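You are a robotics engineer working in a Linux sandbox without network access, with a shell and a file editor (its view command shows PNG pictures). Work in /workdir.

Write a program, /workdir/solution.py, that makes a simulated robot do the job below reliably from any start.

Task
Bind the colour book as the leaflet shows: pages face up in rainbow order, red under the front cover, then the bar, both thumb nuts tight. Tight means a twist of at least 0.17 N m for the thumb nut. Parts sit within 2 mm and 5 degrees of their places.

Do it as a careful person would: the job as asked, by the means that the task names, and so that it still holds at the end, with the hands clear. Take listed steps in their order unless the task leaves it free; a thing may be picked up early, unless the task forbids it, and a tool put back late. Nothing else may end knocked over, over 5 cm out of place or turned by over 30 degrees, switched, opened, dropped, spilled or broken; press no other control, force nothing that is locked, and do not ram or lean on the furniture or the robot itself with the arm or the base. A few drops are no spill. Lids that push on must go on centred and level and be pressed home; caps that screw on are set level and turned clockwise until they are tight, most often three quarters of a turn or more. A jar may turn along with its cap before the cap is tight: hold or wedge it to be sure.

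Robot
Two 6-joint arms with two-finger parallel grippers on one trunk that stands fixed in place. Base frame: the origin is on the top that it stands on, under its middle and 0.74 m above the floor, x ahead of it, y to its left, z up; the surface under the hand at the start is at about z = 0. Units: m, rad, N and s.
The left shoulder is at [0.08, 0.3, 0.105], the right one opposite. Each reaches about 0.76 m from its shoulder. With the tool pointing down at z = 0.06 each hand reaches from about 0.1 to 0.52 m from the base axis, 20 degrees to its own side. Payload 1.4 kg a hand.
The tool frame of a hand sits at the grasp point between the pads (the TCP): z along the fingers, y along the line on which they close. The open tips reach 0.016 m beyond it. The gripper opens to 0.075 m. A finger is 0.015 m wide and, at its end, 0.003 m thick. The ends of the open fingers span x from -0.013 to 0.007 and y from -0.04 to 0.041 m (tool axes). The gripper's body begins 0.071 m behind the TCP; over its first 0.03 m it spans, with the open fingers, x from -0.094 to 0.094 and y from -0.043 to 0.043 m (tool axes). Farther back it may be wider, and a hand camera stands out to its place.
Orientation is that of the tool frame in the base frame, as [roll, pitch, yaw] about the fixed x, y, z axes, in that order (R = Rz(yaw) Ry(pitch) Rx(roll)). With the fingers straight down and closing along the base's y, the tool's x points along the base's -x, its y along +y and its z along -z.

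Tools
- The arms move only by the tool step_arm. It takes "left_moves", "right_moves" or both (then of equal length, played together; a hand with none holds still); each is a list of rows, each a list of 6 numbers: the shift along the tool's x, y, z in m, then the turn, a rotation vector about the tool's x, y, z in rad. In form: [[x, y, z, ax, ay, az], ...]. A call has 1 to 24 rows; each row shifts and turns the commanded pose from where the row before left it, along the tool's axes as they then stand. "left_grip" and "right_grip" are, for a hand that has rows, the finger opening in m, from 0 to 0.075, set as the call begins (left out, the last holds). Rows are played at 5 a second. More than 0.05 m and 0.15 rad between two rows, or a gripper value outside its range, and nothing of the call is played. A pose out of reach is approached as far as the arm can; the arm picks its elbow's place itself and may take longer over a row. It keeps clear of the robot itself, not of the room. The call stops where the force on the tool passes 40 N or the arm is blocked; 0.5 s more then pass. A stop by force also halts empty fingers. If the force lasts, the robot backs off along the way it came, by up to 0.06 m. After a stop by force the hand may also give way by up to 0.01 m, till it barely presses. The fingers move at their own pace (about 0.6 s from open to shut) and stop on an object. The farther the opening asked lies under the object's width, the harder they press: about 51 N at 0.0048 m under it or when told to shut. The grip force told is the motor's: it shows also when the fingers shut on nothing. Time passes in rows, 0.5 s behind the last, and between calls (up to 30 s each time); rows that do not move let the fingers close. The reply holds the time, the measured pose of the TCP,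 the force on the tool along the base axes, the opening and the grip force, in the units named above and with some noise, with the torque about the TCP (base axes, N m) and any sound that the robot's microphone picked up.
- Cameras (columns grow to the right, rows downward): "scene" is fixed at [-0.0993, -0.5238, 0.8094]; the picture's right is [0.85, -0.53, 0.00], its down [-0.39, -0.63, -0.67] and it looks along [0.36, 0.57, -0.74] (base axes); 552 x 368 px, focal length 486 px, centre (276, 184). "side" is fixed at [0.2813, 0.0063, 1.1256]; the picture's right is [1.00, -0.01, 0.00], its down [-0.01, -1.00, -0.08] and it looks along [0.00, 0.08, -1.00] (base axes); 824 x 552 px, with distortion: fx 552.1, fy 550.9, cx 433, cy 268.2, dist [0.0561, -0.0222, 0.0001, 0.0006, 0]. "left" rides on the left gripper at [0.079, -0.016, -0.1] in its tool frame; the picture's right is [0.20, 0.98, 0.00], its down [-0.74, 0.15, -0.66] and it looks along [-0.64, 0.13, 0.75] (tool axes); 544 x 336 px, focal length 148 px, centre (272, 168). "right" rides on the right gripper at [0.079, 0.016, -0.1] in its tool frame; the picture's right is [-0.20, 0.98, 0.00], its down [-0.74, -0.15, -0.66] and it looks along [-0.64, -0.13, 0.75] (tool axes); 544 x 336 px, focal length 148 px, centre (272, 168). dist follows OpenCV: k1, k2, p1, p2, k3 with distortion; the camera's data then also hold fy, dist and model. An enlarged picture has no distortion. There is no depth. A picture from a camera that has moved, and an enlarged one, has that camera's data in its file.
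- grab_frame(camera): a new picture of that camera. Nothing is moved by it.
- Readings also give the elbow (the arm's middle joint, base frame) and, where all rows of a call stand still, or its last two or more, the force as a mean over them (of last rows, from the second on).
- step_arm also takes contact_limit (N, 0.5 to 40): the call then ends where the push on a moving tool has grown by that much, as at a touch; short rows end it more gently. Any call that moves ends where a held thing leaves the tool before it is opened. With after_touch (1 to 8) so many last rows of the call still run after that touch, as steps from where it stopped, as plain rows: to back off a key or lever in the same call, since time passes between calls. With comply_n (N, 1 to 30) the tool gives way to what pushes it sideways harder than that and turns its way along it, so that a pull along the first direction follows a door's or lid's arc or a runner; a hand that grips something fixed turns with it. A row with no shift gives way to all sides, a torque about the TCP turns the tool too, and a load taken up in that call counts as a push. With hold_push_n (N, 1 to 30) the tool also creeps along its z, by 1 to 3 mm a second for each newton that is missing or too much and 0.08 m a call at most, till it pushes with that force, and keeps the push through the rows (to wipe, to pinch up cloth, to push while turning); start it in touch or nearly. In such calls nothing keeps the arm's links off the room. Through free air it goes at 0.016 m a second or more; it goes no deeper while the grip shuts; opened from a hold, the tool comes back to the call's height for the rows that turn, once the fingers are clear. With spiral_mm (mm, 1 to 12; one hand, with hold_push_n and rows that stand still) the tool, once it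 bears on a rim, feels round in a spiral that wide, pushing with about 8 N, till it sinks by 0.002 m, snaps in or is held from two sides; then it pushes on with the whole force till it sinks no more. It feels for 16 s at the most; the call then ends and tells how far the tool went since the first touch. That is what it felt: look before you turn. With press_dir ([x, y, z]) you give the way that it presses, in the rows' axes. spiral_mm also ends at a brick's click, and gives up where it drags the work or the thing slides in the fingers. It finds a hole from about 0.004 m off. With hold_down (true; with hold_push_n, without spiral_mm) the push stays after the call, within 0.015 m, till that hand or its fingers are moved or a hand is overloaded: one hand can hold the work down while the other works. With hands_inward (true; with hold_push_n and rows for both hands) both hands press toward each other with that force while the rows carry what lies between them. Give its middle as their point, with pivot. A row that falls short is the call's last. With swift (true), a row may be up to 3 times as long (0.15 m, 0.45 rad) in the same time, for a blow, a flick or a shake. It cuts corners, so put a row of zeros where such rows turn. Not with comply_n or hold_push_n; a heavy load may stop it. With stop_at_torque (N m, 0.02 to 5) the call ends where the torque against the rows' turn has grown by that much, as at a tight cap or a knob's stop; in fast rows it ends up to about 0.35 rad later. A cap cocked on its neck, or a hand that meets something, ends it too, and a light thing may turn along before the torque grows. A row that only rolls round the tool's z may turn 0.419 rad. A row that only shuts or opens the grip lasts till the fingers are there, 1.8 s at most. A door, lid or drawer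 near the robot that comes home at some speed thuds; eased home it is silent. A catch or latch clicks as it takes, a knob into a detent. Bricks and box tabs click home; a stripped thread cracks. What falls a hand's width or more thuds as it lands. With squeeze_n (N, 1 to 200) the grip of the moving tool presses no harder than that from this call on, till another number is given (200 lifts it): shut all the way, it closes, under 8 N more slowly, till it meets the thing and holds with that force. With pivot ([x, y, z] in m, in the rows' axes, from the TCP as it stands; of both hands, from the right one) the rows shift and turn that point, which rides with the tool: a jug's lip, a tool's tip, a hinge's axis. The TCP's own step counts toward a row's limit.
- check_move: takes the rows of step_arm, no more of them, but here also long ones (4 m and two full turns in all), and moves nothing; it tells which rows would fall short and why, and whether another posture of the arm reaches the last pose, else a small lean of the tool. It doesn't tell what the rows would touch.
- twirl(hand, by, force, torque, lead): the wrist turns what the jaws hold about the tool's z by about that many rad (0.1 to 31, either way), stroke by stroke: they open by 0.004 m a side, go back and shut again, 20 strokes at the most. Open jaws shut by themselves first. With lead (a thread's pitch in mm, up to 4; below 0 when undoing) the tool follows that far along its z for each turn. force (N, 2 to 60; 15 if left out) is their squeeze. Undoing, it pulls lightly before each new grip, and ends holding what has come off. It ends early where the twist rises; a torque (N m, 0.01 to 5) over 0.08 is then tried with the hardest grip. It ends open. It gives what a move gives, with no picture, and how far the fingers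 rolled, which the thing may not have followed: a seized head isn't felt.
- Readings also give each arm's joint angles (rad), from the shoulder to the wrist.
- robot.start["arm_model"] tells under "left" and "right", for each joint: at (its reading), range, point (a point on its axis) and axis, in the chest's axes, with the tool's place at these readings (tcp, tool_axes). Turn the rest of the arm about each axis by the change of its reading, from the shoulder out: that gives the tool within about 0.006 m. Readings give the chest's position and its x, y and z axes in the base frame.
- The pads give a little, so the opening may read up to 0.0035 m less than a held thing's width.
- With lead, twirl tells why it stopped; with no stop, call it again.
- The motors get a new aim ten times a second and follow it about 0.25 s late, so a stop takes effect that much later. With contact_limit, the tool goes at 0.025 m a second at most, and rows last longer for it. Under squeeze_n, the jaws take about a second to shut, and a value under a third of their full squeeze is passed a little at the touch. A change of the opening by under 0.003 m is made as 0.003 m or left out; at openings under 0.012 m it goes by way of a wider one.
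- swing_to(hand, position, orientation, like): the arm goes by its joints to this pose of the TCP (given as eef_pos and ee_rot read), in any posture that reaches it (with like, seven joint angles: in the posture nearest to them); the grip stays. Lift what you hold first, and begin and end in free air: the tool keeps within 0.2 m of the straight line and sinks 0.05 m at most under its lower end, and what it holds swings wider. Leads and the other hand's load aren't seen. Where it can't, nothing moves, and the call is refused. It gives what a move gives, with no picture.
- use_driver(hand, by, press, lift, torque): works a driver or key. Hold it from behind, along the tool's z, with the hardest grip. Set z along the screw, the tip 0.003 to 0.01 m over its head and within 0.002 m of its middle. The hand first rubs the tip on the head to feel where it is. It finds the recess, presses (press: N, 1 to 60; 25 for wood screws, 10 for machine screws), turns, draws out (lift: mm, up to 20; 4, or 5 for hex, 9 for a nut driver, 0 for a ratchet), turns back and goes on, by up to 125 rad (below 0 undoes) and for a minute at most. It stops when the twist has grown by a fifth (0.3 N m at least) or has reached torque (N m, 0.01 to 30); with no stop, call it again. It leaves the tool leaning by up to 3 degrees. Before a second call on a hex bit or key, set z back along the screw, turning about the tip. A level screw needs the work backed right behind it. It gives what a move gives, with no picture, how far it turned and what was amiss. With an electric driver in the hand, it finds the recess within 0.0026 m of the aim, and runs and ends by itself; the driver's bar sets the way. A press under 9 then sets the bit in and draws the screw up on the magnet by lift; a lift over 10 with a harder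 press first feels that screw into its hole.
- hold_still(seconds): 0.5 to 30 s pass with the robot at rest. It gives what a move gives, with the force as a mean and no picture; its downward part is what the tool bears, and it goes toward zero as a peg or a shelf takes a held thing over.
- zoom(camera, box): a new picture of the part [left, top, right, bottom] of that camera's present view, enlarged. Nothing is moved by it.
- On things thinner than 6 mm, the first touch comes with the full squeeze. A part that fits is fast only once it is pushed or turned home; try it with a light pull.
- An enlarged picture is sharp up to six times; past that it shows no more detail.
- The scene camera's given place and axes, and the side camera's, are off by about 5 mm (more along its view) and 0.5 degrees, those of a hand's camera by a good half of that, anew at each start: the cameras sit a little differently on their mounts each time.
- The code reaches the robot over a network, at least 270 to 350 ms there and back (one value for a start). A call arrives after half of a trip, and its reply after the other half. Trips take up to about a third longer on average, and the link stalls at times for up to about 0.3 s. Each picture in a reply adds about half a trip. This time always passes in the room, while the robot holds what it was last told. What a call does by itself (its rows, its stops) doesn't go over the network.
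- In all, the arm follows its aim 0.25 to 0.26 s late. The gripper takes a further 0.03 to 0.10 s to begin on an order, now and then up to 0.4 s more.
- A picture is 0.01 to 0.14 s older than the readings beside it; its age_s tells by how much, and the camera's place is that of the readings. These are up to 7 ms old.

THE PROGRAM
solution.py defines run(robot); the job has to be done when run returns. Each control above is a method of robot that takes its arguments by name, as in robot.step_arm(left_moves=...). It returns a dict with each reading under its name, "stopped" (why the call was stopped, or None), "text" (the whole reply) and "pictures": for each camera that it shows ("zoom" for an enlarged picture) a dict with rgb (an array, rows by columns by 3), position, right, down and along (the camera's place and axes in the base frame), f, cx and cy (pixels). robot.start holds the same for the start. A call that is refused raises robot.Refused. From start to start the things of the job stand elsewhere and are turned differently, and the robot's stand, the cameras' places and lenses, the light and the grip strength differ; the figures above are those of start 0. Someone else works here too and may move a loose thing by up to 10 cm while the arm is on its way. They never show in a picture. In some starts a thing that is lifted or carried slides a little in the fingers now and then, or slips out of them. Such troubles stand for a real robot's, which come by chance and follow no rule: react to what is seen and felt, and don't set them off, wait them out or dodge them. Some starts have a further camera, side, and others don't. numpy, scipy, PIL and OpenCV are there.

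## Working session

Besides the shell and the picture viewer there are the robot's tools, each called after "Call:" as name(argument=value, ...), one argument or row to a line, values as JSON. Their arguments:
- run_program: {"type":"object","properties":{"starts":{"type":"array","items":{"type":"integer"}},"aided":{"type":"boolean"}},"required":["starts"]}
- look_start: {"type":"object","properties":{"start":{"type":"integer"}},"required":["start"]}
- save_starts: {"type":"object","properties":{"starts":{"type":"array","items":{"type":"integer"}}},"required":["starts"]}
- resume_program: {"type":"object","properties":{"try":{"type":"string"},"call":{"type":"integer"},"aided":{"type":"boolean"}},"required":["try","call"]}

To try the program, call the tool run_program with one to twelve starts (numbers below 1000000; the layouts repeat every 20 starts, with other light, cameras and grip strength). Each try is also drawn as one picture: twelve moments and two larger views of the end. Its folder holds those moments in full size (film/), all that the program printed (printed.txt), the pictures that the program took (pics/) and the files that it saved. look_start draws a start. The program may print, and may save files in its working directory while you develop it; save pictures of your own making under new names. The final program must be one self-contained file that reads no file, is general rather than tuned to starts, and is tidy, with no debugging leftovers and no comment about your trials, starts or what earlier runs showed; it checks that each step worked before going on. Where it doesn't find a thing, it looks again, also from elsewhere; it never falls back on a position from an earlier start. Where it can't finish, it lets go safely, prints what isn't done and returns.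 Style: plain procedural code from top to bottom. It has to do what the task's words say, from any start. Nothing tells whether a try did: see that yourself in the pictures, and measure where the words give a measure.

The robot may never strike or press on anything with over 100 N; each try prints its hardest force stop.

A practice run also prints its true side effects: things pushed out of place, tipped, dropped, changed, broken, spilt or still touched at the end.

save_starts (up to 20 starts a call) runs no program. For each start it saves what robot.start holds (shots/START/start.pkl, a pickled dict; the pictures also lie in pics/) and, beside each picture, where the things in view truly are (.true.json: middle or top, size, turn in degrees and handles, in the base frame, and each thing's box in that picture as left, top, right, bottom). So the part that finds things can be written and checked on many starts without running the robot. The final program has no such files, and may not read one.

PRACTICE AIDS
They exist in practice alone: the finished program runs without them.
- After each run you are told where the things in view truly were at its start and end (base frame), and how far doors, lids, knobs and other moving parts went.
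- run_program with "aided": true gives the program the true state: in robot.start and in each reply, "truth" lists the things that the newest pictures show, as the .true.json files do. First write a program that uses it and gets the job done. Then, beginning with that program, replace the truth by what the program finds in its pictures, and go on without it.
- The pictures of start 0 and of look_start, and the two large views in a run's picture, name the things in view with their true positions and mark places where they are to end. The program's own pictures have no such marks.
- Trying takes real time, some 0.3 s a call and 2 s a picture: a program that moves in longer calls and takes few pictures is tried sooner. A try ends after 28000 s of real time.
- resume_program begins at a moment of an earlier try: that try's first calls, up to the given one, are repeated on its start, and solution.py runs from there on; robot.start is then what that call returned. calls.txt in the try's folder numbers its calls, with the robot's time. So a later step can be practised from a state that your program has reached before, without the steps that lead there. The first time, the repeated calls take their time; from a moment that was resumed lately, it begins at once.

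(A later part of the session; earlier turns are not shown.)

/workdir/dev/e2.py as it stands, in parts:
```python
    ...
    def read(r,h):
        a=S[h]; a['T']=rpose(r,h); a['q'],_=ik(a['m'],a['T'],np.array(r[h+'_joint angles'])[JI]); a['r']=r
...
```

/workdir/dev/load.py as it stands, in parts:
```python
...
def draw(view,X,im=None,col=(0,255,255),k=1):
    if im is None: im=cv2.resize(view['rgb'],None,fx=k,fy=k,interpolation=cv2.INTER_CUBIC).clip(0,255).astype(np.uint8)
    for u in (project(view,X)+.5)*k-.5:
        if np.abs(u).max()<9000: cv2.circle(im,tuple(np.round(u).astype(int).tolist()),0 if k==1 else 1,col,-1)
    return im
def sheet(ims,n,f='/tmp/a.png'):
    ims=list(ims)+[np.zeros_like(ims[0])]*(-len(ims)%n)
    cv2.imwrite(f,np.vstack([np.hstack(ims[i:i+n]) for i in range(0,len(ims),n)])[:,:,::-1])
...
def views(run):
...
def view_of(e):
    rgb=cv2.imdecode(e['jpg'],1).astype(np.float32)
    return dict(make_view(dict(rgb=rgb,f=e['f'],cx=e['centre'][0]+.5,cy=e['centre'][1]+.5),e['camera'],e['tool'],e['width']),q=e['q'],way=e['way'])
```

Call:
run_program(
  starts=[82,83,84,85,86,87,88,91,92,95,97,98],
)

```text
start 82: the program ran to its end; ended at 2130 s after 1212 calls; force stops 0; side effects: none; picture: runs/053_start82/film.png
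truly, at the start (base frame, m): back cover middle [0.338, -0.015, 0.024], turned -84.0 degrees; pink page middle [0.361, 0.226, 0.016], turned -2.0 degrees; purple page middle [0.39, -0.411, 0.016], turned 0.0 degrees; blue page middle [0.39, -0.159, 0.016], turned 0.0 degrees; green page middle [0.366, 0.394, 0.016], turned -2.0 degrees; yellow page middle [0.359, 0.142, 0.016], turned -2.0 degrees; orange page middle [0.39, -0.327, 0.016], turned 0.0 degrees; red page middle [0.364, 0.31, 0.016], turned -2.0 degrees; front cover middle [0.39, -0.243, 0.016], turned 0.0 degrees; binding bar middle [0.236, 0.222, 0.01], turned -92.0 degrees; thumb nut middle [0.265, -0.175, 0.012], turned 180.0 degrees; thumb nut middle [0.265, -0.245, 0.012], turned 180.0 degrees; right page board middle [0.35, -0.285, 0.007], turned -90.0 degrees; left page board middle [0.322, 0.269, 0.007], turned -92.0 degrees; blue t-shirt middle [0.611, 0.389, 0.036], its own corners (two of the hem, then the upper outer ends) [[0.532, 0.385, 0.005], [0.604, 0.393, 0.005], [0.66, 0.291, 0.005], [0.556, 0.466, 0.005]], the middle of its top edge [0.695, 0.367, 0.009], 21% lying open; washing basket middle [0.608, 0.38, 0.03], turned -90.0 degrees
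truly, at the end (base frame, m): back cover middle [0.296, 0.002, 0.024], turned -131.0 degrees; pink page middle [0.296, 0.002, 0.006], turned -131.0 degrees; purple page middle [0.296, 0.002, 0.009], turned -131.0 degrees; blue page middle [0.296, 0.002, 0.012], turned -131.0 degrees; green page middle [0.296, 0.002, 0.015], turned -131.0 degrees; yellow page middle [0.296, 0.002, 0.018], turned -131.0 degrees; orange page middle [0.296, 0.002, 0.021], turned -131.0 degrees; red page middle [0.296, 0.002, 0.024], turned -131.0 degrees; front cover middle [0.296, 0.002, 0.028], turned -131.0 degrees; binding bar middle [0.31, -0.01, 0.034], turned -131.0 degrees; thumb nut middle [0.278, -0.046, 0.044], turned 154.0 degrees; thumb nut middle [0.341, 0.026, 0.045], turned 103.0 degrees; left page board middle [0.322, 0.269, 0.007], turned -92.0 degrees; right page board middle [0.35, -0.285, 0.007], turned -90.0 degrees; blue t-shirt middle [0.611, 0.389, 0.036], its own corners (two of the hem, then the upper outer ends) [[0.532, 0.385, 0.005], [0.604, 0.393, 0.005], [0.66, 0.291, 0.005], [0.556, 0.466, 0.005]], the middle of its top edge [0.695, 0.367, 0.009], 21% lying open; washing basket middle [0.608, 0.38, 0.03], turned -90.0 degrees
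Not done: left nut tight, right nut tight, book back in its place

start 83: the program ran to its end; ended at 2264 s after 1323 calls; force stops 0; side effects: none; picture: runs/053_start83/film.png
truly, at the start (base frame, m): back cover middle [0.337, 0.001, 0.024], turned -90.0 degrees; pink page middle [0.354, 0.223, 0.016], turned 1.0 degrees; purple page middle [0.39, -0.411, 0.016], turned 0.0 degrees; blue page middle [0.39, -0.159, 0.016], turned 0.0 degrees; green page middle [0.349, 0.391, 0.016], turned 1.0 degrees; yellow page middle [0.356, 0.139, 0.016], turned 1.0 degrees; orange page middle [0.39, -0.327, 0.016], turned 0.0 degrees; red page middle [0.351, 0.307, 0.016], turned 1.0 degrees; front cover middle [0.39, -0.243, 0.016], turned 0.0 degrees; binding bar middle [0.229, 0.212, 0.01], turned -89.0 degrees; thumb nut middle [0.265, -0.175, 0.012], turned 180.0 degrees; thumb nut middle [0.265, -0.245, 0.012], turned 180.0 degrees; right page board middle [0.35, -0.285, 0.007], turned -90.0 degrees; left page board middle [0.313, 0.264, 0.007], turned -89.0 degrees; blue t-shirt middle [0.611, 0.389, 0.036], its own corners (two of the hem, then the upper outer ends) [[0.532, 0.385, 0.005], [0.604, 0.393, 0.005], [0.66, 0.291, 0.005], [0.556, 0.466, 0.005]], the middle of its top edge [0.695, 0.367, 0.009], 21% lying open; washing basket middle [0.608, 0.38, 0.03], turned -90.0 degrees
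truly, at the end (base frame, m): back cover middle [0.322, 0.02, 0.024], turned -90.0 degrees; pink page middle [0.322, 0.019, 0.006], turned -90.0 degrees; purple page middle [0.322, 0.019, 0.009], turned -90.0 degrees; blue page middle [0.322, 0.019, 0.012], turned -90.0 degrees; green page middle [0.322, 0.02, 0.015], turned -90.0 degrees; yellow page middle [0.322, 0.02, 0.018], turned -90.0 degrees; orange page middle [0.322, 0.02, 0.021], turned -90.0 degrees; red page middle [0.322, 0.02, 0.024], turned -90.0 degrees; front cover middle [0.322, 0.02, 0.028], turned -90.0 degrees; binding bar middle [0.34, 0.02, 0.033], turned -90.0 degrees; thumb nut middle [0.341, 0.067, 0.043], turned 171.0 degrees; thumb nut middle [0.34, -0.029, 0.043], turned -65.0 degrees; right page board middle [0.35, -0.285, 0.007], turned -90.0 degrees; left page board middle [0.312, 0.265, 0.007], turned -89.0 degrees; blue t-shirt middle [0.611, 0.389, 0.036], its own corners (two of the hem, then the upper outer ends) [[0.532, 0.385, 0.005], [0.604, 0.393, 0.005], [0.66, 0.291, 0.005], [0.556, 0.466, 0.005]], the middle of its top edge [0.695, 0.367, 0.009], 21% lying open; washing basket middle [0.608, 0.38, 0.03], turned -90.0 degrees
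The book is bound.

start 84: the program ran to its end; ended at 2276 s after 1245 calls; force stops 0; side effects: none; picture: runs/053_start84/film.png
truly, at the start (base frame, m): back cover middle [0.342, -0.018, 0.024], turned -88.0 degrees; pink page middle [0.364, 0.228, 0.016], turned -2.0 degrees; purple page middle [0.39, -0.411, 0.016], turned 0.0 degrees; blue page middle [0.39, -0.159, 0.016], turned 0.0 degrees; green page middle [0.369, 0.396, 0.016], turned -2.0 degrees; yellow page middle [0.362, 0.144, 0.016], turned -2.0 degrees; orange page middle [0.39, -0.327, 0.016], turned 0.0 degrees; red page middle [0.366, 0.312, 0.016], turned -2.0 degrees; front cover middle [0.39, -0.243, 0.016], turned 0.0 degrees; binding bar middle [0.239, 0.223, 0.01], turned -92.0 degrees; thumb nut middle [0.265, -0.175, 0.012], turned 180.0 degrees; thumb nut middle [0.265, -0.245, 0.012], turned 180.0 degrees; right page board middle [0.35, -0.285, 0.007], turned -90.0 degrees; left page board middle [0.325, 0.271, 0.007], turned -92.0 degrees; blue t-shirt middle [0.611, 0.389, 0.036], its own corners (two of the hem, then the upper outer ends) [[0.532, 0.385, 0.005], [0.604, 0.393, 0.005], [0.66, 0.291, 0.005], [0.556, 0.466, 0.005]], the middle of its top edge [0.695, 0.367, 0.009], 21% lying open; washing basket middle [0.608, 0.38, 0.03], turned -90.0 degrees
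truly, at the end (base frame, m): back cover middle [0.325, -0.001, 0.024], turned -87.0 degrees; pink page middle [0.325, -0.002, 0.006], turned -87.0 degrees; purple page middle [0.325, -0.001, 0.009], turned -87.0 degrees; blue page middle [0.325, -0.001, 0.012], turned -87.0 degrees; green page middle [0.325, -0.001, 0.015], turned -87.0 degrees; yellow page middle [0.325, -0.001, 0.018], turned -87.0 degrees; orange page middle [0.325, -0.002, 0.021], turned -87.0 degrees; red page middle [0.325, -0.002, 0.024], turned -87.0 degrees; front cover middle [0.325, -0.001, 0.028], turned -87.0 degrees; binding bar middle [0.342, 0.0, 0.034], turned -87.0 degrees; thumb nut middle [0.345, -0.048, 0.043], turned 8.0 degrees; thumb nut middle [0.34, 0.047, 0.043], turned -44.0 degrees; right page board middle [0.35, -0.285, 0.007], turned -90.0 degrees; left page board middle [0.325, 0.271, 0.007], turned -92.0 degrees; blue t-shirt middle [0.611, 0.389, 0.036], its own corners (two of the hem, then the upper outer ends) [[0.532, 0.385, 0.005], [0.604, 0.393, 0.005], [0.66, 0.291, 0.005], [0.556, 0.466, 0.005]], the middle of its top edge [0.695, 0.367, 0.009], 21% lying open; washing basket middle [0.608, 0.38, 0.03], turned -90.0 degrees
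The book is bound.

start 85: the program ran to its end; ended at 2266 s after 1268 calls; force stops 0; side effects: none; picture: runs/053_start85/film.png
truly, at the start (base frame, m): back cover middle [0.347, -0.005, 0.024], turned -90.0 degrees; pink page middle [0.364, 0.222, 0.016], turned -1.0 degrees; purple page middle [0.39, -0.411, 0.016], turned 0.0 degrees; blue page middle [0.39, -0.159, 0.016], turned 0.0 degrees; green page middle [0.366, 0.39, 0.016], turned -1.0 degrees; yellow page middle [0.362, 0.138, 0.016], turned -1.0 degrees; orange page middle [0.39, -0.327, 0.016], turned 0.0 degrees; red page middle [0.365, 0.306, 0.016], turned -1.0 degrees; front cover middle [0.39, -0.243, 0.016], turned 0.0 degrees; binding bar middle [0.239, 0.216, 0.01], turned -91.0 degrees; thumb nut middle [0.265, -0.175, 0.012], turned 180.0 degrees; thumb nut middle [0.249, -0.254, 0.012], turned -29.0 degrees; right page board middle [0.35, -0.285, 0.007], turned -90.0 degrees; left page board middle [0.324, 0.265, 0.007], turned -91.0 degrees; blue t-shirt middle [0.611, 0.389, 0.036], its own corners (two of the hem, then the upper outer ends) [[0.532, 0.385, 0.005], [0.604, 0.393, 0.005], [0.66, 0.291, 0.005], [0.556, 0.466, 0.005]], the middle of its top edge [0.695, 0.367, 0.009], 21% lying open; washing basket middle [0.608, 0.38, 0.03], turned -90.0 degrees
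truly, at the end (base frame, m): back cover middle [0.325, 0.008, 0.024], turned -89.0 degrees; pink page middle [0.325, 0.008, 0.006], turned -89.0 degrees; purple page middle [0.325, 0.008, 0.009], turned -89.0 degrees; blue page middle [0.325, 0.008, 0.012], turned -89.0 degrees; green page middle [0.325, 0.008, 0.015], turned -89.0 degrees; yellow page middle [0.325, 0.008, 0.018], turned -89.0 degrees; orange page middle [0.325, 0.008, 0.021], turned -89.0 degrees; red page middle [0.325, 0.008, 0.024], turned -89.0 degrees; front cover middle [0.324, 0.008, 0.028], turned -89.0 degrees; binding bar middle [0.342, 0.009, 0.033], turned -89.0 degrees; thumb nut middle [0.344, -0.04, 0.043], turned -20.0 degrees; thumb nut middle [0.342, 0.056, 0.043], turned 103.0 degrees; right page board middle [0.35, -0.285, 0.007], turned -90.0 degrees; left page board middle [0.324, 0.265, 0.007], turned -91.0 degrees; blue t-shirt middle [0.611, 0.389, 0.036], its own corners (two of the hem, then the upper outer ends) [[0.532, 0.385, 0.005], [0.604, 0.393, 0.005], [0.66, 0.291, 0.005], [0.556, 0.466, 0.005]], the middle of its top edge [0.695, 0.367, 0.009], 21% lying open; washing basket middle [0.608, 0.38, 0.03], turned -90.0 degrees
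The book is bound.

start 86: the program ran to its end; ended at 2204 s after 1225 calls; force stops 0; side effects: none; picture: runs/053_start86/film.png
truly, at the start (base frame, m): back cover middle [0.35, -0.01, 0.024], turned -90.0 degrees; pink page middle [0.361, 0.223, 0.016], turned -5.0 degrees; purple page middle [0.39, -0.411, 0.016], turned 0.0 degrees; blue page middle [0.39, -0.159, 0.016], turned 0.0 degrees; green page middle [0.374, 0.391, 0.016], turned -5.0 degrees; yellow page middle [0.354, 0.139, 0.016], turned -5.0 degrees; orange page middle [0.39, -0.327, 0.016], turned 0.0 degrees; red page middle [0.368, 0.307, 0.016], turned -5.0 degrees; front cover middle [0.39, -0.243, 0.016], turned 0.0 degrees; binding bar middle [0.236, 0.225, 0.01], turned -95.0 degrees; thumb nut middle [0.265, -0.175, 0.012], turned 180.0 degrees; thumb nut middle [0.285, -0.244, 0.012], turned 15.0 degrees; right page board middle [0.35, -0.285, 0.007], turned -90.0 degrees; left page board middle [0.325, 0.268, 0.007], turned -95.0 degrees; blue t-shirt middle [0.611, 0.389, 0.036], its own corners (two of the hem, then the upper outer ends) [[0.532, 0.385, 0.005], [0.604, 0.393, 0.005], [0.66, 0.291, 0.005], [0.556, 0.466, 0.005]], the middle of its top edge [0.695, 0.367, 0.009], 21% lying open; washing basket middle [0.608, 0.38, 0.03], turned -90.0 degrees
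truly, at the end (base frame, m): back cover middle [0.32, -0.001, 0.024], turned -86.0 degrees; pink page middle [0.32, -0.001, 0.006], turned -86.0 degrees; purple page middle [0.32, -0.001, 0.009], turned -86.0 degrees; blue page middle [0.32, -0.001, 0.012], turned -86.0 degrees; green page middle [0.32, -0.001, 0.015], turned -86.0 degrees; yellow page middle [0.319, -0.001, 0.018], turned -86.0 degrees; orange page middle [0.32, -0.001, 0.021], turned -86.0 degrees; red page middle [0.32, -0.001, 0.024], turned -86.0 degrees; front cover middle [0.319, -0.001, 0.028], turned -86.0 degrees; binding bar middle [0.337, 0.001, 0.033], turned -86.0 degrees; thumb nut middle [0.341, -0.048, 0.043], turned -124.0 degrees; thumb nut middle [0.334, 0.048, 0.043], turned -73.0 degrees; right page board middle [0.35, -0.285, 0.007], turned -90.0 degrees; left page board middle [0.325, 0.268, 0.007], turned -95.0 degrees; blue t-shirt middle [0.611, 0.389, 0.036], its own corners (two of the hem, then the upper outer ends) [[0.532, 0.385, 0.005], [0.604, 0.393, 0.005], [0.66, 0.291, 0.005], [0.556, 0.466, 0.005]], the middle of its top edge [0.695, 0.367, 0.009], 21% lying open; washing basket middle [0.608, 0.38, 0.03], turned -90.0 degrees
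The book is bound.

start 87: the program ran to its end; ended at 2153 s after 1160 calls; force stops 0; side effects: none; picture: runs/053_start87/film.png
truly, at the start (base frame, m): back cover middle [0.335, 0.079, 0.024], turned -85.0 degrees; pink page middle [0.39, 0.323, 0.016], turned 0.0 degrees; purple page middle [0.394, -0.316, 0.016], turned 0.0 degrees; blue page middle [0.393, -0.064, 0.016], turned 0.0 degrees; green page middle [0.39, 0.491, 0.016], turned 0.0 degrees; yellow page middle [0.39, 0.239, 0.016], turned 0.0 degrees; orange page middle [0.393, -0.232, 0.016], turned 0.0 degrees; red page middle [0.39, 0.407, 0.016], turned 0.0 degrees; front cover middle [0.393, -0.148, 0.016], turned 0.0 degrees; binding bar middle [0.265, 0.315, 0.01], turned -90.0 degrees; thumb nut middle [0.268, -0.08, 0.012], turned -180.0 degrees; thumb nut middle [0.279, -0.153, 0.012], turned -70.0 degrees; left page board middle [0.35, 0.365, 0.007], turned -90.0 degrees; right page board middle [0.353, -0.19, 0.007], turned -90.0 degrees; washing basket middle [0.608, 0.48, 0.03], turned -90.0 degrees; blue t-shirt middle [0.611, 0.489, 0.036], its own corners (two of the hem, then the upper outer ends) [[0.532, 0.485, 0.005], [0.604, 0.493, 0.005], [0.66, 0.391, 0.005], [0.556, 0.566, 0.005]], the middle of its top edge [0.695, 0.467, 0.009], 21% lying open
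truly, at the end (base frame, m): back cover middle [0.301, 0.089, 0.024], turned -86.0 degrees; pink page middle [0.301, 0.089, 0.006], turned -86.0 degrees; purple page middle [0.301, 0.089, 0.009], turned -86.0 degrees; blue page middle [0.301, 0.089, 0.012], turned -86.0 degrees; green page middle [0.301, 0.089, 0.015], turned -86.0 degrees; yellow page middle [0.301, 0.089, 0.018], turned -86.0 degrees; orange page middle [0.301, 0.089, 0.021], turned -86.0 degrees; red page middle [0.301, 0.089, 0.024], turned -86.0 degrees; front cover middle [0.301, 0.089, 0.028], turned -86.0 degrees; binding bar middle [0.319, 0.091, 0.033], turned 94.0 degrees; thumb nut middle [0.322, 0.042, 0.043], turned 134.0 degrees; thumb nut middle [0.316, 0.138, 0.043], turned -52.0 degrees; left page board middle [0.35, 0.365, 0.007], turned -90.0 degrees; right page board middle [0.353, -0.19, 0.007], turned -90.0 degrees; blue t-shirt middle [0.611, 0.489, 0.036], its own corners (two of the hem, then the upper outer ends) [[0.532, 0.485, 0.005], [0.604, 0.493, 0.005], [0.66, 0.391, 0.005], [0.556, 0.566, 0.005]], the middle of its top edge [0.695, 0.467, 0.009], 21% lying open; washing basket middle [0.608, 0.48, 0.03], turned -90.0 degrees
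The book is bound.

start 88: the program ran to its end; ended at 2136 s after 1238 calls; force stops 0; side effects: none; picture: runs/053_start88/film.png
truly, at the start (base frame, m): back cover middle [0.348, 0.075, 0.024], turned -92.0 degrees; pink page middle [0.396, 0.322, 0.016], turned -1.0 degrees; purple page middle [0.39, -0.316, 0.016], turned 0.0 degrees; blue page middle [0.391, -0.064, 0.016], turned 0.0 degrees; green page middle [0.398, 0.49, 0.016], turned -1.0 degrees; yellow page middle [0.395, 0.238, 0.016], turned -1.0 degrees; orange page middle [0.39, -0.232, 0.016], turned 0.0 degrees; red page middle [0.397, 0.406, 0.016], turned -1.0 degrees; front cover middle [0.391, -0.148, 0.016], turned 0.0 degrees; binding bar middle [0.27, 0.315, 0.01], turned -91.0 degrees; thumb nut middle [0.266, -0.079, 0.012], turned 180.0 degrees; thumb nut middle [0.259, -0.138, 0.012], turned -16.0 degrees; left page board middle [0.356, 0.364, 0.007], turned -91.0 degrees; right page board middle [0.35, -0.189, 0.007], turned -90.0 degrees; colour book leaflet middle [0.601, 0.081, 0.133], turned -91.0 degrees; washing basket middle [0.608, 0.48, 0.03], turned -90.0 degrees
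truly, at the end (base frame, m): back cover middle [0.307, 0.082, 0.024], turned -90.0 degrees; pink page middle [0.307, 0.081, 0.006], turned -90.0 degrees; purple page middle [0.307, 0.081, 0.009], turned -90.0 degrees; blue page middle [0.307, 0.082, 0.012], turned -90.0 degrees; green page middle [0.307, 0.082, 0.015], turned -90.0 degrees; yellow page middle [0.307, 0.082, 0.018], turned -90.0 degrees; orange page middle [0.307, 0.082, 0.021], turned -90.0 degrees; red page middle [0.307, 0.082, 0.024], turned -90.0 degrees; front cover middle [0.307, 0.082, 0.028], turned -90.0 degrees; binding bar middle [0.325, 0.082, 0.033], turned 90.0 degrees; thumb nut middle [0.325, 0.034, 0.043], turned 133.0 degrees; thumb nut middle [0.326, 0.13, 0.043], turned -22.0 degrees; left page board middle [0.356, 0.364, 0.007], turned -91.0 degrees; right page board middle [0.35, -0.189, 0.007], turned -90.0 degrees; blue t-shirt middle [0.611, 0.489, 0.036], its own corners (two of the hem, then the upper outer ends) [[0.532, 0.485, 0.005], [0.604, 0.493, 0.005], [0.66, 0.391, 0.005], [0.556, 0.566, 0.005]], the middle of its top edge [0.695, 0.467, 0.009], 21% lying open; washing basket middle [0.608, 0.48, 0.03], turned -90.0 degrees
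The book is bound.

start 91: the program ran to its end; ended at 2256 s after 1251 calls; force stops 0; side effects: none; picture: runs/053_start91/film.png
truly, at the start (base frame, m): back cover middle [0.294, 0.207, 0.024], turned -91.0 degrees; pink page middle [0.339, 0.426, 0.016], turned 1.0 degrees; purple page middle [0.34, -0.211, 0.016], turned 0.0 degrees; blue page middle [0.34, 0.041, 0.016], turned 0.0 degrees; green page middle [0.336, 0.594, 0.016], turned 1.0 degrees; yellow page middle [0.34, 0.342, 0.016], turned 1.0 degrees; orange page middle [0.34, -0.127, 0.016], turned 0.0 degrees; red page middle [0.338, 0.51, 0.016], turned 1.0 degrees; front cover middle [0.34, -0.043, 0.016], turned 0.0 degrees; binding bar middle [0.214, 0.416, 0.01], turned -89.0 degrees; thumb nut middle [0.215, 0.025, 0.012], turned 180.0 degrees; thumb nut middle [0.232, -0.055, 0.012], turned 94.0 degrees; colour book leaflet middle [0.57, 0.199, 0.133], turned -91.0 degrees; left page board middle [0.298, 0.467, 0.007], turned -89.0 degrees; right page board middle [0.3, -0.085, 0.007], turned -90.0 degrees; washing basket middle [0.558, 0.58, 0.03], turned -90.0 degrees
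truly, at the end (base frame, m): back cover middle [0.27, 0.218, 0.024], turned -90.0 degrees; pink page middle [0.27, 0.218, 0.006], turned -90.0 degrees; purple page middle [0.27, 0.217, 0.009], turned -90.0 degrees; blue page middle [0.27, 0.218, 0.012], turned -90.0 degrees; green page middle [0.27, 0.218, 0.015], turned -90.0 degrees; yellow page middle [0.27, 0.218, 0.018], turned -90.0 degrees; orange page middle [0.27, 0.218, 0.021], turned -90.0 degrees; red page middle [0.27, 0.218, 0.024], turned -90.0 degrees; front cover middle [0.27, 0.218, 0.028], turned -90.0 degrees; binding bar middle [0.287, 0.218, 0.033], turned 90.0 degrees; thumb nut middle [0.288, 0.266, 0.043], turned -24.0 degrees; thumb nut middle [0.288, 0.17, 0.043], turned -146.0 degrees; left page board middle [0.298, 0.469, 0.007], turned -89.0 degrees; washing basket middle [0.558, 0.58, 0.03], turned -90.0 degrees; blue t-shirt middle [0.561, 0.589, 0.036], its own corners (two of the hem, then the upper outer ends) [[0.482, 0.585, 0.005], [0.554, 0.593, 0.005], [0.61, 0.491, 0.005], [0.506, 0.666, 0.005]], the middle of its top edge [0.645, 0.567, 0.009], 21% lying open; colour book leaflet middle [0.57, 0.199, 0.133], turned -91.0 degrees
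The book is bound.

start 92: the program ran to its end; ended at 2069 s after 1120 calls; force stops 0; side effects: none; picture: runs/053_start92/film.png
truly, at the start (base frame, m): back cover middle [0.341, 0.099, 0.024], turned -87.0 degrees; pink page middle [0.387, 0.326, 0.016], turned 1.0 degrees; purple page middle [0.39, -0.311, 0.016], turned 0.0 degrees; blue page middle [0.39, -0.059, 0.016], turned 0.0 degrees; green page middle [0.385, 0.494, 0.016], turned 1.0 degrees; yellow page middle [0.387, 0.242, 0.016], turned 1.0 degrees; orange page middle [0.39, -0.227, 0.016], turned 0.0 degrees; red page middle [0.386, 0.41, 0.016], turned 1.0 degrees; front cover middle [0.39, -0.143, 0.016], turned 0.0 degrees; binding bar middle [0.262, 0.317, 0.01], turned -89.0 degrees; thumb nut middle [0.279, -0.071, 0.012], turned -9.0 degrees; thumb nut middle [0.265, -0.145, 0.012], turned 180.0 degrees; left page board middle [0.346, 0.368, 0.007], turned -89.0 degrees; right page board middle [0.35, -0.185, 0.007], turned -90.0 degrees; colour book leaflet middle [0.611, 0.101, 0.133], turned -91.0 degrees; washing basket middle [0.608, 0.48, 0.03], turned -90.0 degrees
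truly, at the end (base frame, m): back cover middle [0.282, 0.109, 0.024], turned -120.0 degrees; pink page middle [0.282, 0.109, 0.006], turned -119.0 degrees; purple page middle [0.282, 0.109, 0.009], turned -120.0 degrees; blue page middle [0.282, 0.109, 0.012], turned -120.0 degrees; green page middle [0.282, 0.109, 0.015], turned -120.0 degrees; yellow page middle [0.282, 0.109, 0.018], turned -120.0 degrees; orange page middle [0.282, 0.11, 0.021], turned -120.0 degrees; red page middle [0.282, 0.109, 0.024], turned -120.0 degrees; front cover middle [0.282, 0.11, 0.028], turned -120.0 degrees; binding bar middle [0.298, 0.101, 0.034], turned 60.0 degrees; thumb nut middle [0.322, 0.142, 0.044], turned -80.0 degrees; thumb nut middle [0.274, 0.059, 0.044], turned 95.0 degrees; left page board middle [0.346, 0.368, 0.007], turned -89.0 degrees; right page board middle [0.35, -0.185, 0.007], turned -90.0 degrees; blue t-shirt middle [0.611, 0.489, 0.036], its own corners (two of the hem, then the upper outer ends) [[0.532, 0.485, 0.005], [0.604, 0.493, 0.005], [0.66, 0.391, 0.005], [0.556, 0.566, 0.005]], the middle of its top edge [0.695, 0.467, 0.009], 21% lying open; washing basket middle [0.608, 0.48, 0.03], turned -90.0 degrees
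Not done: left nut tight, right nut tight, book back in its place

start 95: the program ran to its end; ended at 2190 s after 1246 calls; force stops 0; side effects: none; picture: runs/053_start95/film.png
truly, at the start (base frame, m): back cover middle [0.342, 0.103, 0.024], turned -95.0 degrees; pink page middle [0.39, 0.323, 0.016], turned 0.0 degrees; purple page middle [0.403, -0.316, 0.016], turned 0.0 degrees; blue page middle [0.402, -0.064, 0.016], turned 0.0 degrees; green page middle [0.39, 0.491, 0.016], turned 0.0 degrees; yellow page middle [0.39, 0.239, 0.016], turned 0.0 degrees; orange page middle [0.403, -0.232, 0.016], turned 0.0 degrees; red page middle [0.39, 0.407, 0.016], turned 0.0 degrees; front cover middle [0.402, -0.148, 0.016], turned 0.0 degrees; binding bar middle [0.246, 0.298, 0.01], turned -109.0 degrees; thumb nut middle [0.277, -0.08, 0.012], turned -180.0 degrees; thumb nut middle [0.277, -0.15, 0.012], turned -180.0 degrees; left page board middle [0.35, 0.365, 0.007], turned -90.0 degrees; right page board middle [0.362, -0.19, 0.007], turned -90.0 degrees; colour book leaflet middle [0.607, 0.099, 0.133], turned -88.0 degrees; washing basket middle [0.608, 0.48, 0.03], turned -90.0 degrees
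truly, at the end (base frame, m): back cover middle [0.341, 0.111, 0.024], turned -93.0 degrees; pink page middle [0.341, 0.111, 0.006], turned -93.0 degrees; purple page middle [0.341, 0.111, 0.009], turned -93.0 degrees; blue page middle [0.341, 0.111, 0.012], turned -93.0 degrees; green page middle [0.341, 0.111, 0.015], turned -93.0 degrees; yellow page middle [0.341, 0.112, 0.018], turned -93.0 degrees; orange page middle [0.341, 0.111, 0.021], turned -93.0 degrees; red page middle [0.341, 0.112, 0.024], turned -93.0 degrees; front cover middle [0.341, 0.112, 0.028], turned -93.0 degrees; binding bar middle [0.359, 0.111, 0.033], turned 87.0 degrees; thumb nut middle [0.356, 0.062, 0.043], turned -75.0 degrees; thumb nut middle [0.361, 0.158, 0.043], turned -157.0 degrees; left page board middle [0.35, 0.366, 0.007], turned -90.0 degrees; right page board middle [0.362, -0.19, 0.007], turned -90.0 degrees; blue t-shirt middle [0.611, 0.489, 0.036], its own corners (two of the hem, then the upper outer ends) [[0.532, 0.485, 0.005], [0.604, 0.493, 0.005], [0.66, 0.391, 0.005], [0.556, 0.566, 0.005]], the middle of its top edge [0.695, 0.467, 0.009], 21% lying open; washing basket middle [0.608, 0.48, 0.03], turned -90.0 degrees
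The book is bound.

start 97: the program ran to its end; ended at 2473 s after 1407 calls; force stops 0; side effects: none; picture: runs/053_start97/film.png
truly, at the start (base frame, m): back cover middle [0.292, 0.024, 0.024], turned -86.0 degrees; pink page middle [0.311, 0.277, 0.016], turned 3.0 degrees; purple page middle [0.34, -0.361, 0.016], turned 0.0 degrees; blue page middle [0.34, -0.109, 0.016], turned 0.0 degrees; green page middle [0.302, 0.444, 0.016], turned 3.0 degrees; yellow page middle [0.315, 0.193, 0.016], turned 3.0 degrees; orange page middle [0.34, -0.277, 0.016], turned 0.0 degrees; red page middle [0.306, 0.36, 0.016], turned 3.0 degrees; front cover middle [0.34, -0.193, 0.016], turned 0.0 degrees; binding bar middle [0.179, 0.243, 0.01], turned 74.0 degrees; thumb nut middle [0.215, -0.125, 0.012], turned 180.0 degrees; thumb nut middle [0.215, -0.195, 0.012], turned 180.0 degrees; right page board middle [0.3, -0.235, 0.007], turned -90.0 degrees; left page board middle [0.269, 0.316, 0.007], turned -87.0 degrees; blue t-shirt middle [0.561, 0.439, 0.036], its own corners (two of the hem, then the upper outer ends) [[0.482, 0.435, 0.005], [0.554, 0.443, 0.005], [0.61, 0.341, 0.005], [0.506, 0.516, 0.005]], the middle of its top edge [0.645, 0.417, 0.009], 21% lying open; washing basket middle [0.558, 0.43, 0.03], turned -90.0 degrees
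truly, at the end (base frame, m): back cover middle [0.279, 0.035, 0.024], turned -86.0 degrees; pink page middle [0.279, 0.035, 0.006], turned -86.0 degrees; purple page middle [0.279, 0.035, 0.009], turned -86.0 degrees; blue page middle [0.279, 0.035, 0.012], turned -86.0 degrees; green page middle [0.279, 0.035, 0.015], turned -86.0 degrees; yellow page middle [0.279, 0.035, 0.018], turned -86.0 degrees; orange page middle [0.279, 0.035, 0.021], turned -86.0 degrees; red page middle [0.279, 0.035, 0.024], turned -86.0 degrees; front cover middle [0.279, 0.035, 0.028], turned -86.0 degrees; binding bar middle [0.297, 0.037, 0.033], turned 94.0 degrees; thumb nut middle [0.3, -0.012, 0.043], turned -160.0 degrees; thumb nut middle [0.294, 0.084, 0.043], turned -51.0 degrees; left page board middle [0.269, 0.316, 0.007], turned -87.0 degrees; right page board middle [0.3, -0.235, 0.007], turned -90.0 degrees; blue t-shirt middle [0.561, 0.439, 0.036], its own corners (two of the hem, then the upper outer ends) [[0.482, 0.435, 0.005], [0.554, 0.443, 0.005], [0.61, 0.341, 0.005], [0.506, 0.516, 0.005]], the middle of its top edge [0.645, 0.417, 0.009], 21% lying open; washing basket middle [0.558, 0.43, 0.03], turned -90.0 degrees
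The book is bound.

start 98: the program ran to its end; ended at 2186 s after 1213 calls; force stops 0; side effects: none; picture: runs/053_start98/film.png
truly, at the start (base frame, m): back cover middle [0.336, 0.078, 0.024], turned -94.0 degrees; pink page middle [0.393, 0.326, 0.016], turned 1.0 degrees; purple page middle [0.39, -0.311, 0.016], turned 0.0 degrees; blue page middle [0.39, -0.059, 0.016], turned 0.0 degrees; green page middle [0.391, 0.494, 0.016], turned 1.0 degrees; yellow page middle [0.394, 0.242, 0.016], turned 1.0 degrees; orange page middle [0.39, -0.227, 0.016], turned 0.0 degrees; red page middle [0.392, 0.41, 0.016], turned 1.0 degrees; front cover middle [0.39, -0.143, 0.016], turned 0.0 degrees; binding bar middle [0.268, 0.317, 0.01], turned -89.0 degrees; thumb nut middle [0.249, -0.07, 0.012], turned 139.0 degrees; thumb nut middle [0.265, -0.145, 0.012], turned 180.0 degrees; left page board middle [0.353, 0.368, 0.007], turned -89.0 degrees; right page board middle [0.35, -0.185, 0.007], turned -90.0 degrees; washing basket middle [0.608, 0.48, 0.03], turned -90.0 degrees; blue t-shirt middle [0.611, 0.489, 0.036], its own corners (two of the hem, then the upper outer ends) [[0.532, 0.485, 0.005], [0.604, 0.493, 0.005], [0.66, 0.391, 0.005], [0.556, 0.566, 0.005]], the middle of its top edge [0.695, 0.467, 0.009], 21% lying open
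truly, at the end (base frame, m): back cover middle [0.304, 0.091, 0.024], turned -92.0 degrees; pink page middle [0.304, 0.09, 0.006], turned -92.0 degrees; purple page middle [0.304, 0.09, 0.009], turned -92.0 degrees; blue page middle [0.304, 0.09, 0.012], turned -92.0 degrees; green page middle [0.304, 0.09, 0.015], turned -92.0 degrees; yellow page middle [0.304, 0.091, 0.018], turned -92.0 degrees; orange page middle [0.304, 0.091, 0.021], turned -92.0 degrees; red page middle [0.304, 0.09, 0.024], turned -92.0 degrees; front cover middle [0.304, 0.091, 0.028], turned -92.0 degrees; binding bar middle [0.322, 0.09, 0.033], turned 88.0 degrees; thumb nut middle [0.32, 0.042, 0.043], turned -131.0 degrees; thumb nut middle [0.324, 0.138, 0.043], turned -28.0 degrees; left page board middle [0.353, 0.368, 0.007], turned -89.0 degrees; right page board middle [0.35, -0.185, 0.007], turned -90.0 degrees; blue t-shirt middle [0.611, 0.489, 0.036], its own corners (two of the hem, then the upper outer ends) [[0.532, 0.485, 0.005], [0.604, 0.493, 0.005], [0.66, 0.391, 0.005], [0.556, 0.566, 0.005]], the middle of its top edge [0.695, 0.467, 0.009], 21% lying open; washing basket middle [0.608, 0.48, 0.03], turned -90.0 degrees
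The book is bound.
```

```bash
cd /workdir; for s in 82 92; do grep -A400 "STATE ('tighten" runs/053_start$s/trace.txt | grep -v -E "set_aim|move " | sed 's/\([ [(-]\)0\.\([0-9]\)/\1.\2/g; s/, / /g' | tr -s ' ' | cut -c1-150 | head -22; echo; done
```

```text
 996 1742 STATE ('tighten' 0)
 996 1742 > tighten [L R] 0
 996 1742 > shift_book [L R] (290.0 -.6 5.8 y-127.5 t0.0)
 996 1742 plan_shift = [R (.0 18.0 42.5 y-.0 t180.0) [(294.9 -10.9 5.8 y-91.5 t0.0) (294.1 -9.2 5.8 y-97.5 t0.0) (293.3 -7.5 5.8 y-103.5 t0.0) (292.5 
 997 1748 travel R (312.9 -11.4 80.0 y-91.5 t180.0) = True [ .9 .2 -.4 1.9 -2.3 4.1]
 998 1748 measure v998 bar (312.9 -11.4 38.8 y-91.5 t0.0) [ 6. 6. 2.8 7.5 7.5 60. ] = fit[bar (312.1 -13.3 39.1 y-91.5 t0.0) s[.63 .98 .98] h0.00 hs0.
 998 1748 book_by_bar = (294.1 -12.8 6.1 y-91.5 t0.0) 
1000 1754 lower_shoulder R .0016 2 = True tool (312.7 -14.5 47.5 y-91.3 t179.5) F[-6.3 -7.5 -1. ]
1006 1768 plan_shift = [R (.0 18.0 42.5 y-.0 t180.0) [(289.7 -.2 5.8 y-127.0 t0.0) (289.8 -.3 5.8 y-127.1 t0.0) (289.8 -.4 5.8 y-127.2 t0.0) (289.9 -.
1007 1770 travel R (304.1 -11.1 80.0 y-127.0 t180.0) = True [-.4 -1. -2.4 -5.7 5.6 -2.1]
1008 1770 measure v1008 bar (304.1 -11.1 38.8 y-127.0 t0.0) [ 6. 6. 2.8 7.5 7.5 60. ] = fit[bar (304.5 -10.3 39.9 y-127.0 t0.1) s[.65 .66 .98] h0.00 h
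1008 1770 book_by_bar = (290.2 .5 6.9 y-127.0 t0.0) 
1008 1770 < shift_book = True 
1008 1770 > hold_book R 0
1009 1773 travel R (212.3 -101.9 120.0 y-127.6 t174.3) = True [ .3 -.2 2.2 1.1 2.8 3.7]
1010 1776 travel R (246.2 -57.8 80.0 y-127.0 t140.0) = True [-.9 -.9 1.7 1.6 -3.4 -2.4]
1011 1776 measure v1011 bar (304.5 -10.3 38.8 y-127.0 t0.0) [ 6. 6. 2.8 7.5 7.5 60. ] = fit[bar (303.9 -10.5 40.2 y-127.0 t0.1) s[.88 .97] h0.00 hs0.0
1011 1776 book_by_bar = (289.5 .3 7.2 y-127.0 t0.0) 
1013 1783 < hold_book = True 
1013 1783 > turn_till_tight L 0
1015 1788 travel L (333.4 28.0 80.0 y148.0 t180.0) = True [-1.4 -1.3 .5 -6.5 2.4 -4.8]
1016 1788 measure v1016 bar (304.5 -10.3 38.8 y-127.0 t0.0) [ 4.5 4.5 1.6 4.5 4.5 60. ] = fit[bar (318.1 -5.4 39.1 y-128.4 t0.1) s[.79 .86] h0.00 hs0.

1015 1802 STATE ('tighten' 0)
1015 1802 > tighten [L R] 0
1015 1802 > shift_book [L R] (290.0 111.6 5.1 y-119.2 t0.0)
1015 1802 plan_shift = [L (.0 18.0 42.5 y180.0 t180.0) [(325.5 111.6 5.1 y-93.9 t0.0) (319.6 111.6 5.1 y-98.2 t0.0) (313.7 111.6 5.1 y-102.4 t0.0) (30
1016 1808 travel L (343.4 110.4 80.0 y86.1 t180.0) = True [ .5 .5 -2. .7 .9 5.9]
1017 1808 measure v1017 bar (343.4 110.4 38.1 y-93.9 t0.0) [ 6. 6. 2.8 7.5 7.5 60. ] = fit[bar (343.9 110.5 38.0 y-94.0 t0.1) s[.97 .98 .99] h0.00 hs0
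1017 1808 book_by_bar = (325.9 111.8 5.0 y-94.0 t0.0) 
1024 1824 plan_shift = [L (.0 18.0 42.5 y-.0 t180.0) [(288.7 112.9 5.1 y-118.8 t0.0) (288.9 112.7 5.1 y-118.9 t0.0) (289.1 112.5 5.1 y-118.9 t0.0) (28
1026 1832 travel L (304.5 104.2 80.0 y-118.8 t180.0) = True [-.6 .6 -.1 -.1 -1. -2.7]
1027 1832 measure v1027 bar (304.5 104.2 38.1 y-118.8 t0.0) [ 6. 6. 2.8 7.5 7.5 60. ] = fit[bar (304.4 102.9 39.2 y-118.7 t0.2) s[.94 .97 .99] h0.00 h
1027 1832 book_by_bar = (288.6 111.5 6.2 y-118.7 t0.0) 
1027 1832 < shift_book = True 
1028 1837 travel L (295.5 410.0 120.0 y-155.0 t174.3) = True [ .3 .1 .1 4.7 1. 26.9]
1028 1837 > hold_book R 0
1030 1842 travel R (181.6 -81.5 120.0 y-119.1 t174.3) = True [ -.2 .2 -.3 .1 3. -23. ]
1031 1846 travel R (253.5 47.4 80.0 y-118.7 t140.0) = True [ 1.8 -1.6 .2 -8.6 -10.9 -2.8]
1032 1846 measure v1032 bar (304.4 102.9 38.1 y-118.7 t0.0) [ 6. 6. 2.8 7.5 7.5 60. ] = fit[bar (308.9 101.3 37.1 y-117.5 t0.1) s[.02 .07 .08] h0.00 h
1032 1846 book_by_bar = None 
1032 1846 < hold_book = False 
1035 1853 travel R (182.7 -82.2 120.0 y-119.4 t174.3) = True [-.2 .5 .7 3.4 1.6 2.9]
1035 1853 > shift_book [L R] (290.0 111.6 5.1 y-119.2 t0.0)
1035 1853 plan_shift = [L (.0 18.0 42.5 y-.0 t180.0) [(288.6 111.5 5.1 y-118.7 t0.0) (288.8 111.5 5.1 y-118.8 t0.0) (289.1 111.5 5.1 y-118.9 t0.0) (28
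```

```bash
cd /workdir && for s in 82 92; do grep -A4000 "STATE ('tighten" runs/053_start$s/trace.txt | grep -E "< hold|< turn_till|< find|inspect_nut|book_by_bar|turn_nut|clear_of" | awk '$1>1012' | sed 's/\([ [(-]\)0\.\([0-9]\)/\1.\2/g; s/, / /g; s/book_by_bar/bbb/; s/ t0.0//; s/ = / /' | tr -s ' ' | sed 's/^ //' | cut -d' ' -f1,3- | cut -c1-50 | head -32 | tr '\n' ';'; echo; echo; done; cat > /tmp/r.py <<'E'
exec(open('/workdir/dev/load.py').read())
ims=[]
for run,ids in (('053_start82',(1011,1016)),('053_start92',(1027,1032))):
  V=views(run)
  for i in ids:
    v=view_of(V[i]); ims.append(cv2.resize(draw(v,np.zeros((0,3))),(544,336)))
sheet(ims,2)
E
python3 /tmp/r.py
```

```text
1013 < hold_book True ;1016 bbb (304.0 5.8 6.1 y-128.4) ;1017 inspect_nut [(348.2 31.8 51.5 y-139.1) .0003];1017 < turn_till_tight False ;1025 bbb (288.2 2.6 6.4 y-128.2) ;1027 bbb (288.5 3.1 6.8 y-128.3) ;1030 bbb (288.1 2.6 7.2 y-128.3) ;1032 < hold_book True ;1035 bbb (303.1 6.6 6.2 y-129.1) ;1036 inspect_nut [(347.5 32.2 51.6 y-139.7) .0003];1036 < turn_till_tight False ;1044 bbb (287.4 3.7 6.8 y-128.9) ;1046 bbb (288.0 4.1 6.7 y-128.9) ;1049 bbb (287.8 3.6 7.1 y-128.9) ;1051 < hold_book True ;1054 bbb (302.8 6.8 6.0 y-129.5) ;1055 inspect_nut [(347.6 32.0 51.3 y-140.0) .0003];1055 < turn_till_tight False ;1063 bbb (287.1 4.0 6.4 y-129.3) ;1065 bbb (287.7 4.5 6.6 y-129.3) ;1068 bbb (287.1 4.0 7.2 y-129.3) ;1070 < hold_book True ;1073 bbb (303.1 7.9 6.1 y-129.6) ;1074 inspect_nut [(347.8 32.9 51.5 y-140.2) .0004];1074 < turn_till_tight False ;1082 bbb (287.5 4.2 6.5 y-129.5) ;1084 bbb (287.8 5.0 7.1 y-129.5) ;1087 bbb (287.4 4.6 7.1 y-129.5) ;1089 < hold_book True ;1092 bbb (303.4 7.9 6.1 y-129.8) ;1093 inspect_nut [(348.2 32.9 51.5 y-140.1) .0003];1093 < turn_till_tight False ;

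1017 bbb (325.9 111.8 5.0 y-94.0) ;1027 bbb (288.6 111.5 6.2 y-118.7) ;1032 bbb None ;1032 < hold_book False ;1039 bbb (288.4 111.5 6.5 y-118.8) ;1044 bbb None ;1044 < hold_book False ;1051 bbb (288.4 111.6 6.3 y-118.7) ;1056 bbb None ;1056 < hold_book False ;1063 bbb (288.4 111.7 6.4 y-118.7) ;1068 bbb None ;1068 < hold_book False ;1075 bbb (288.2 111.5 6.5 y-118.8) ;1080 bbb None ;1080 < hold_book False ;1087 bbb (288.3 111.4 6.5 y-118.8) ;1092 bbb None ;1092 < hold_book False ;1099 bbb (288.6 111.7 6.6 y-118.7) ;1104 bbb None ;1104 < hold_book False ;1111 bbb (288.2 111.6 6.4 y-118.7) ;1116 bbb None ;1116 < hold_book False ;
```

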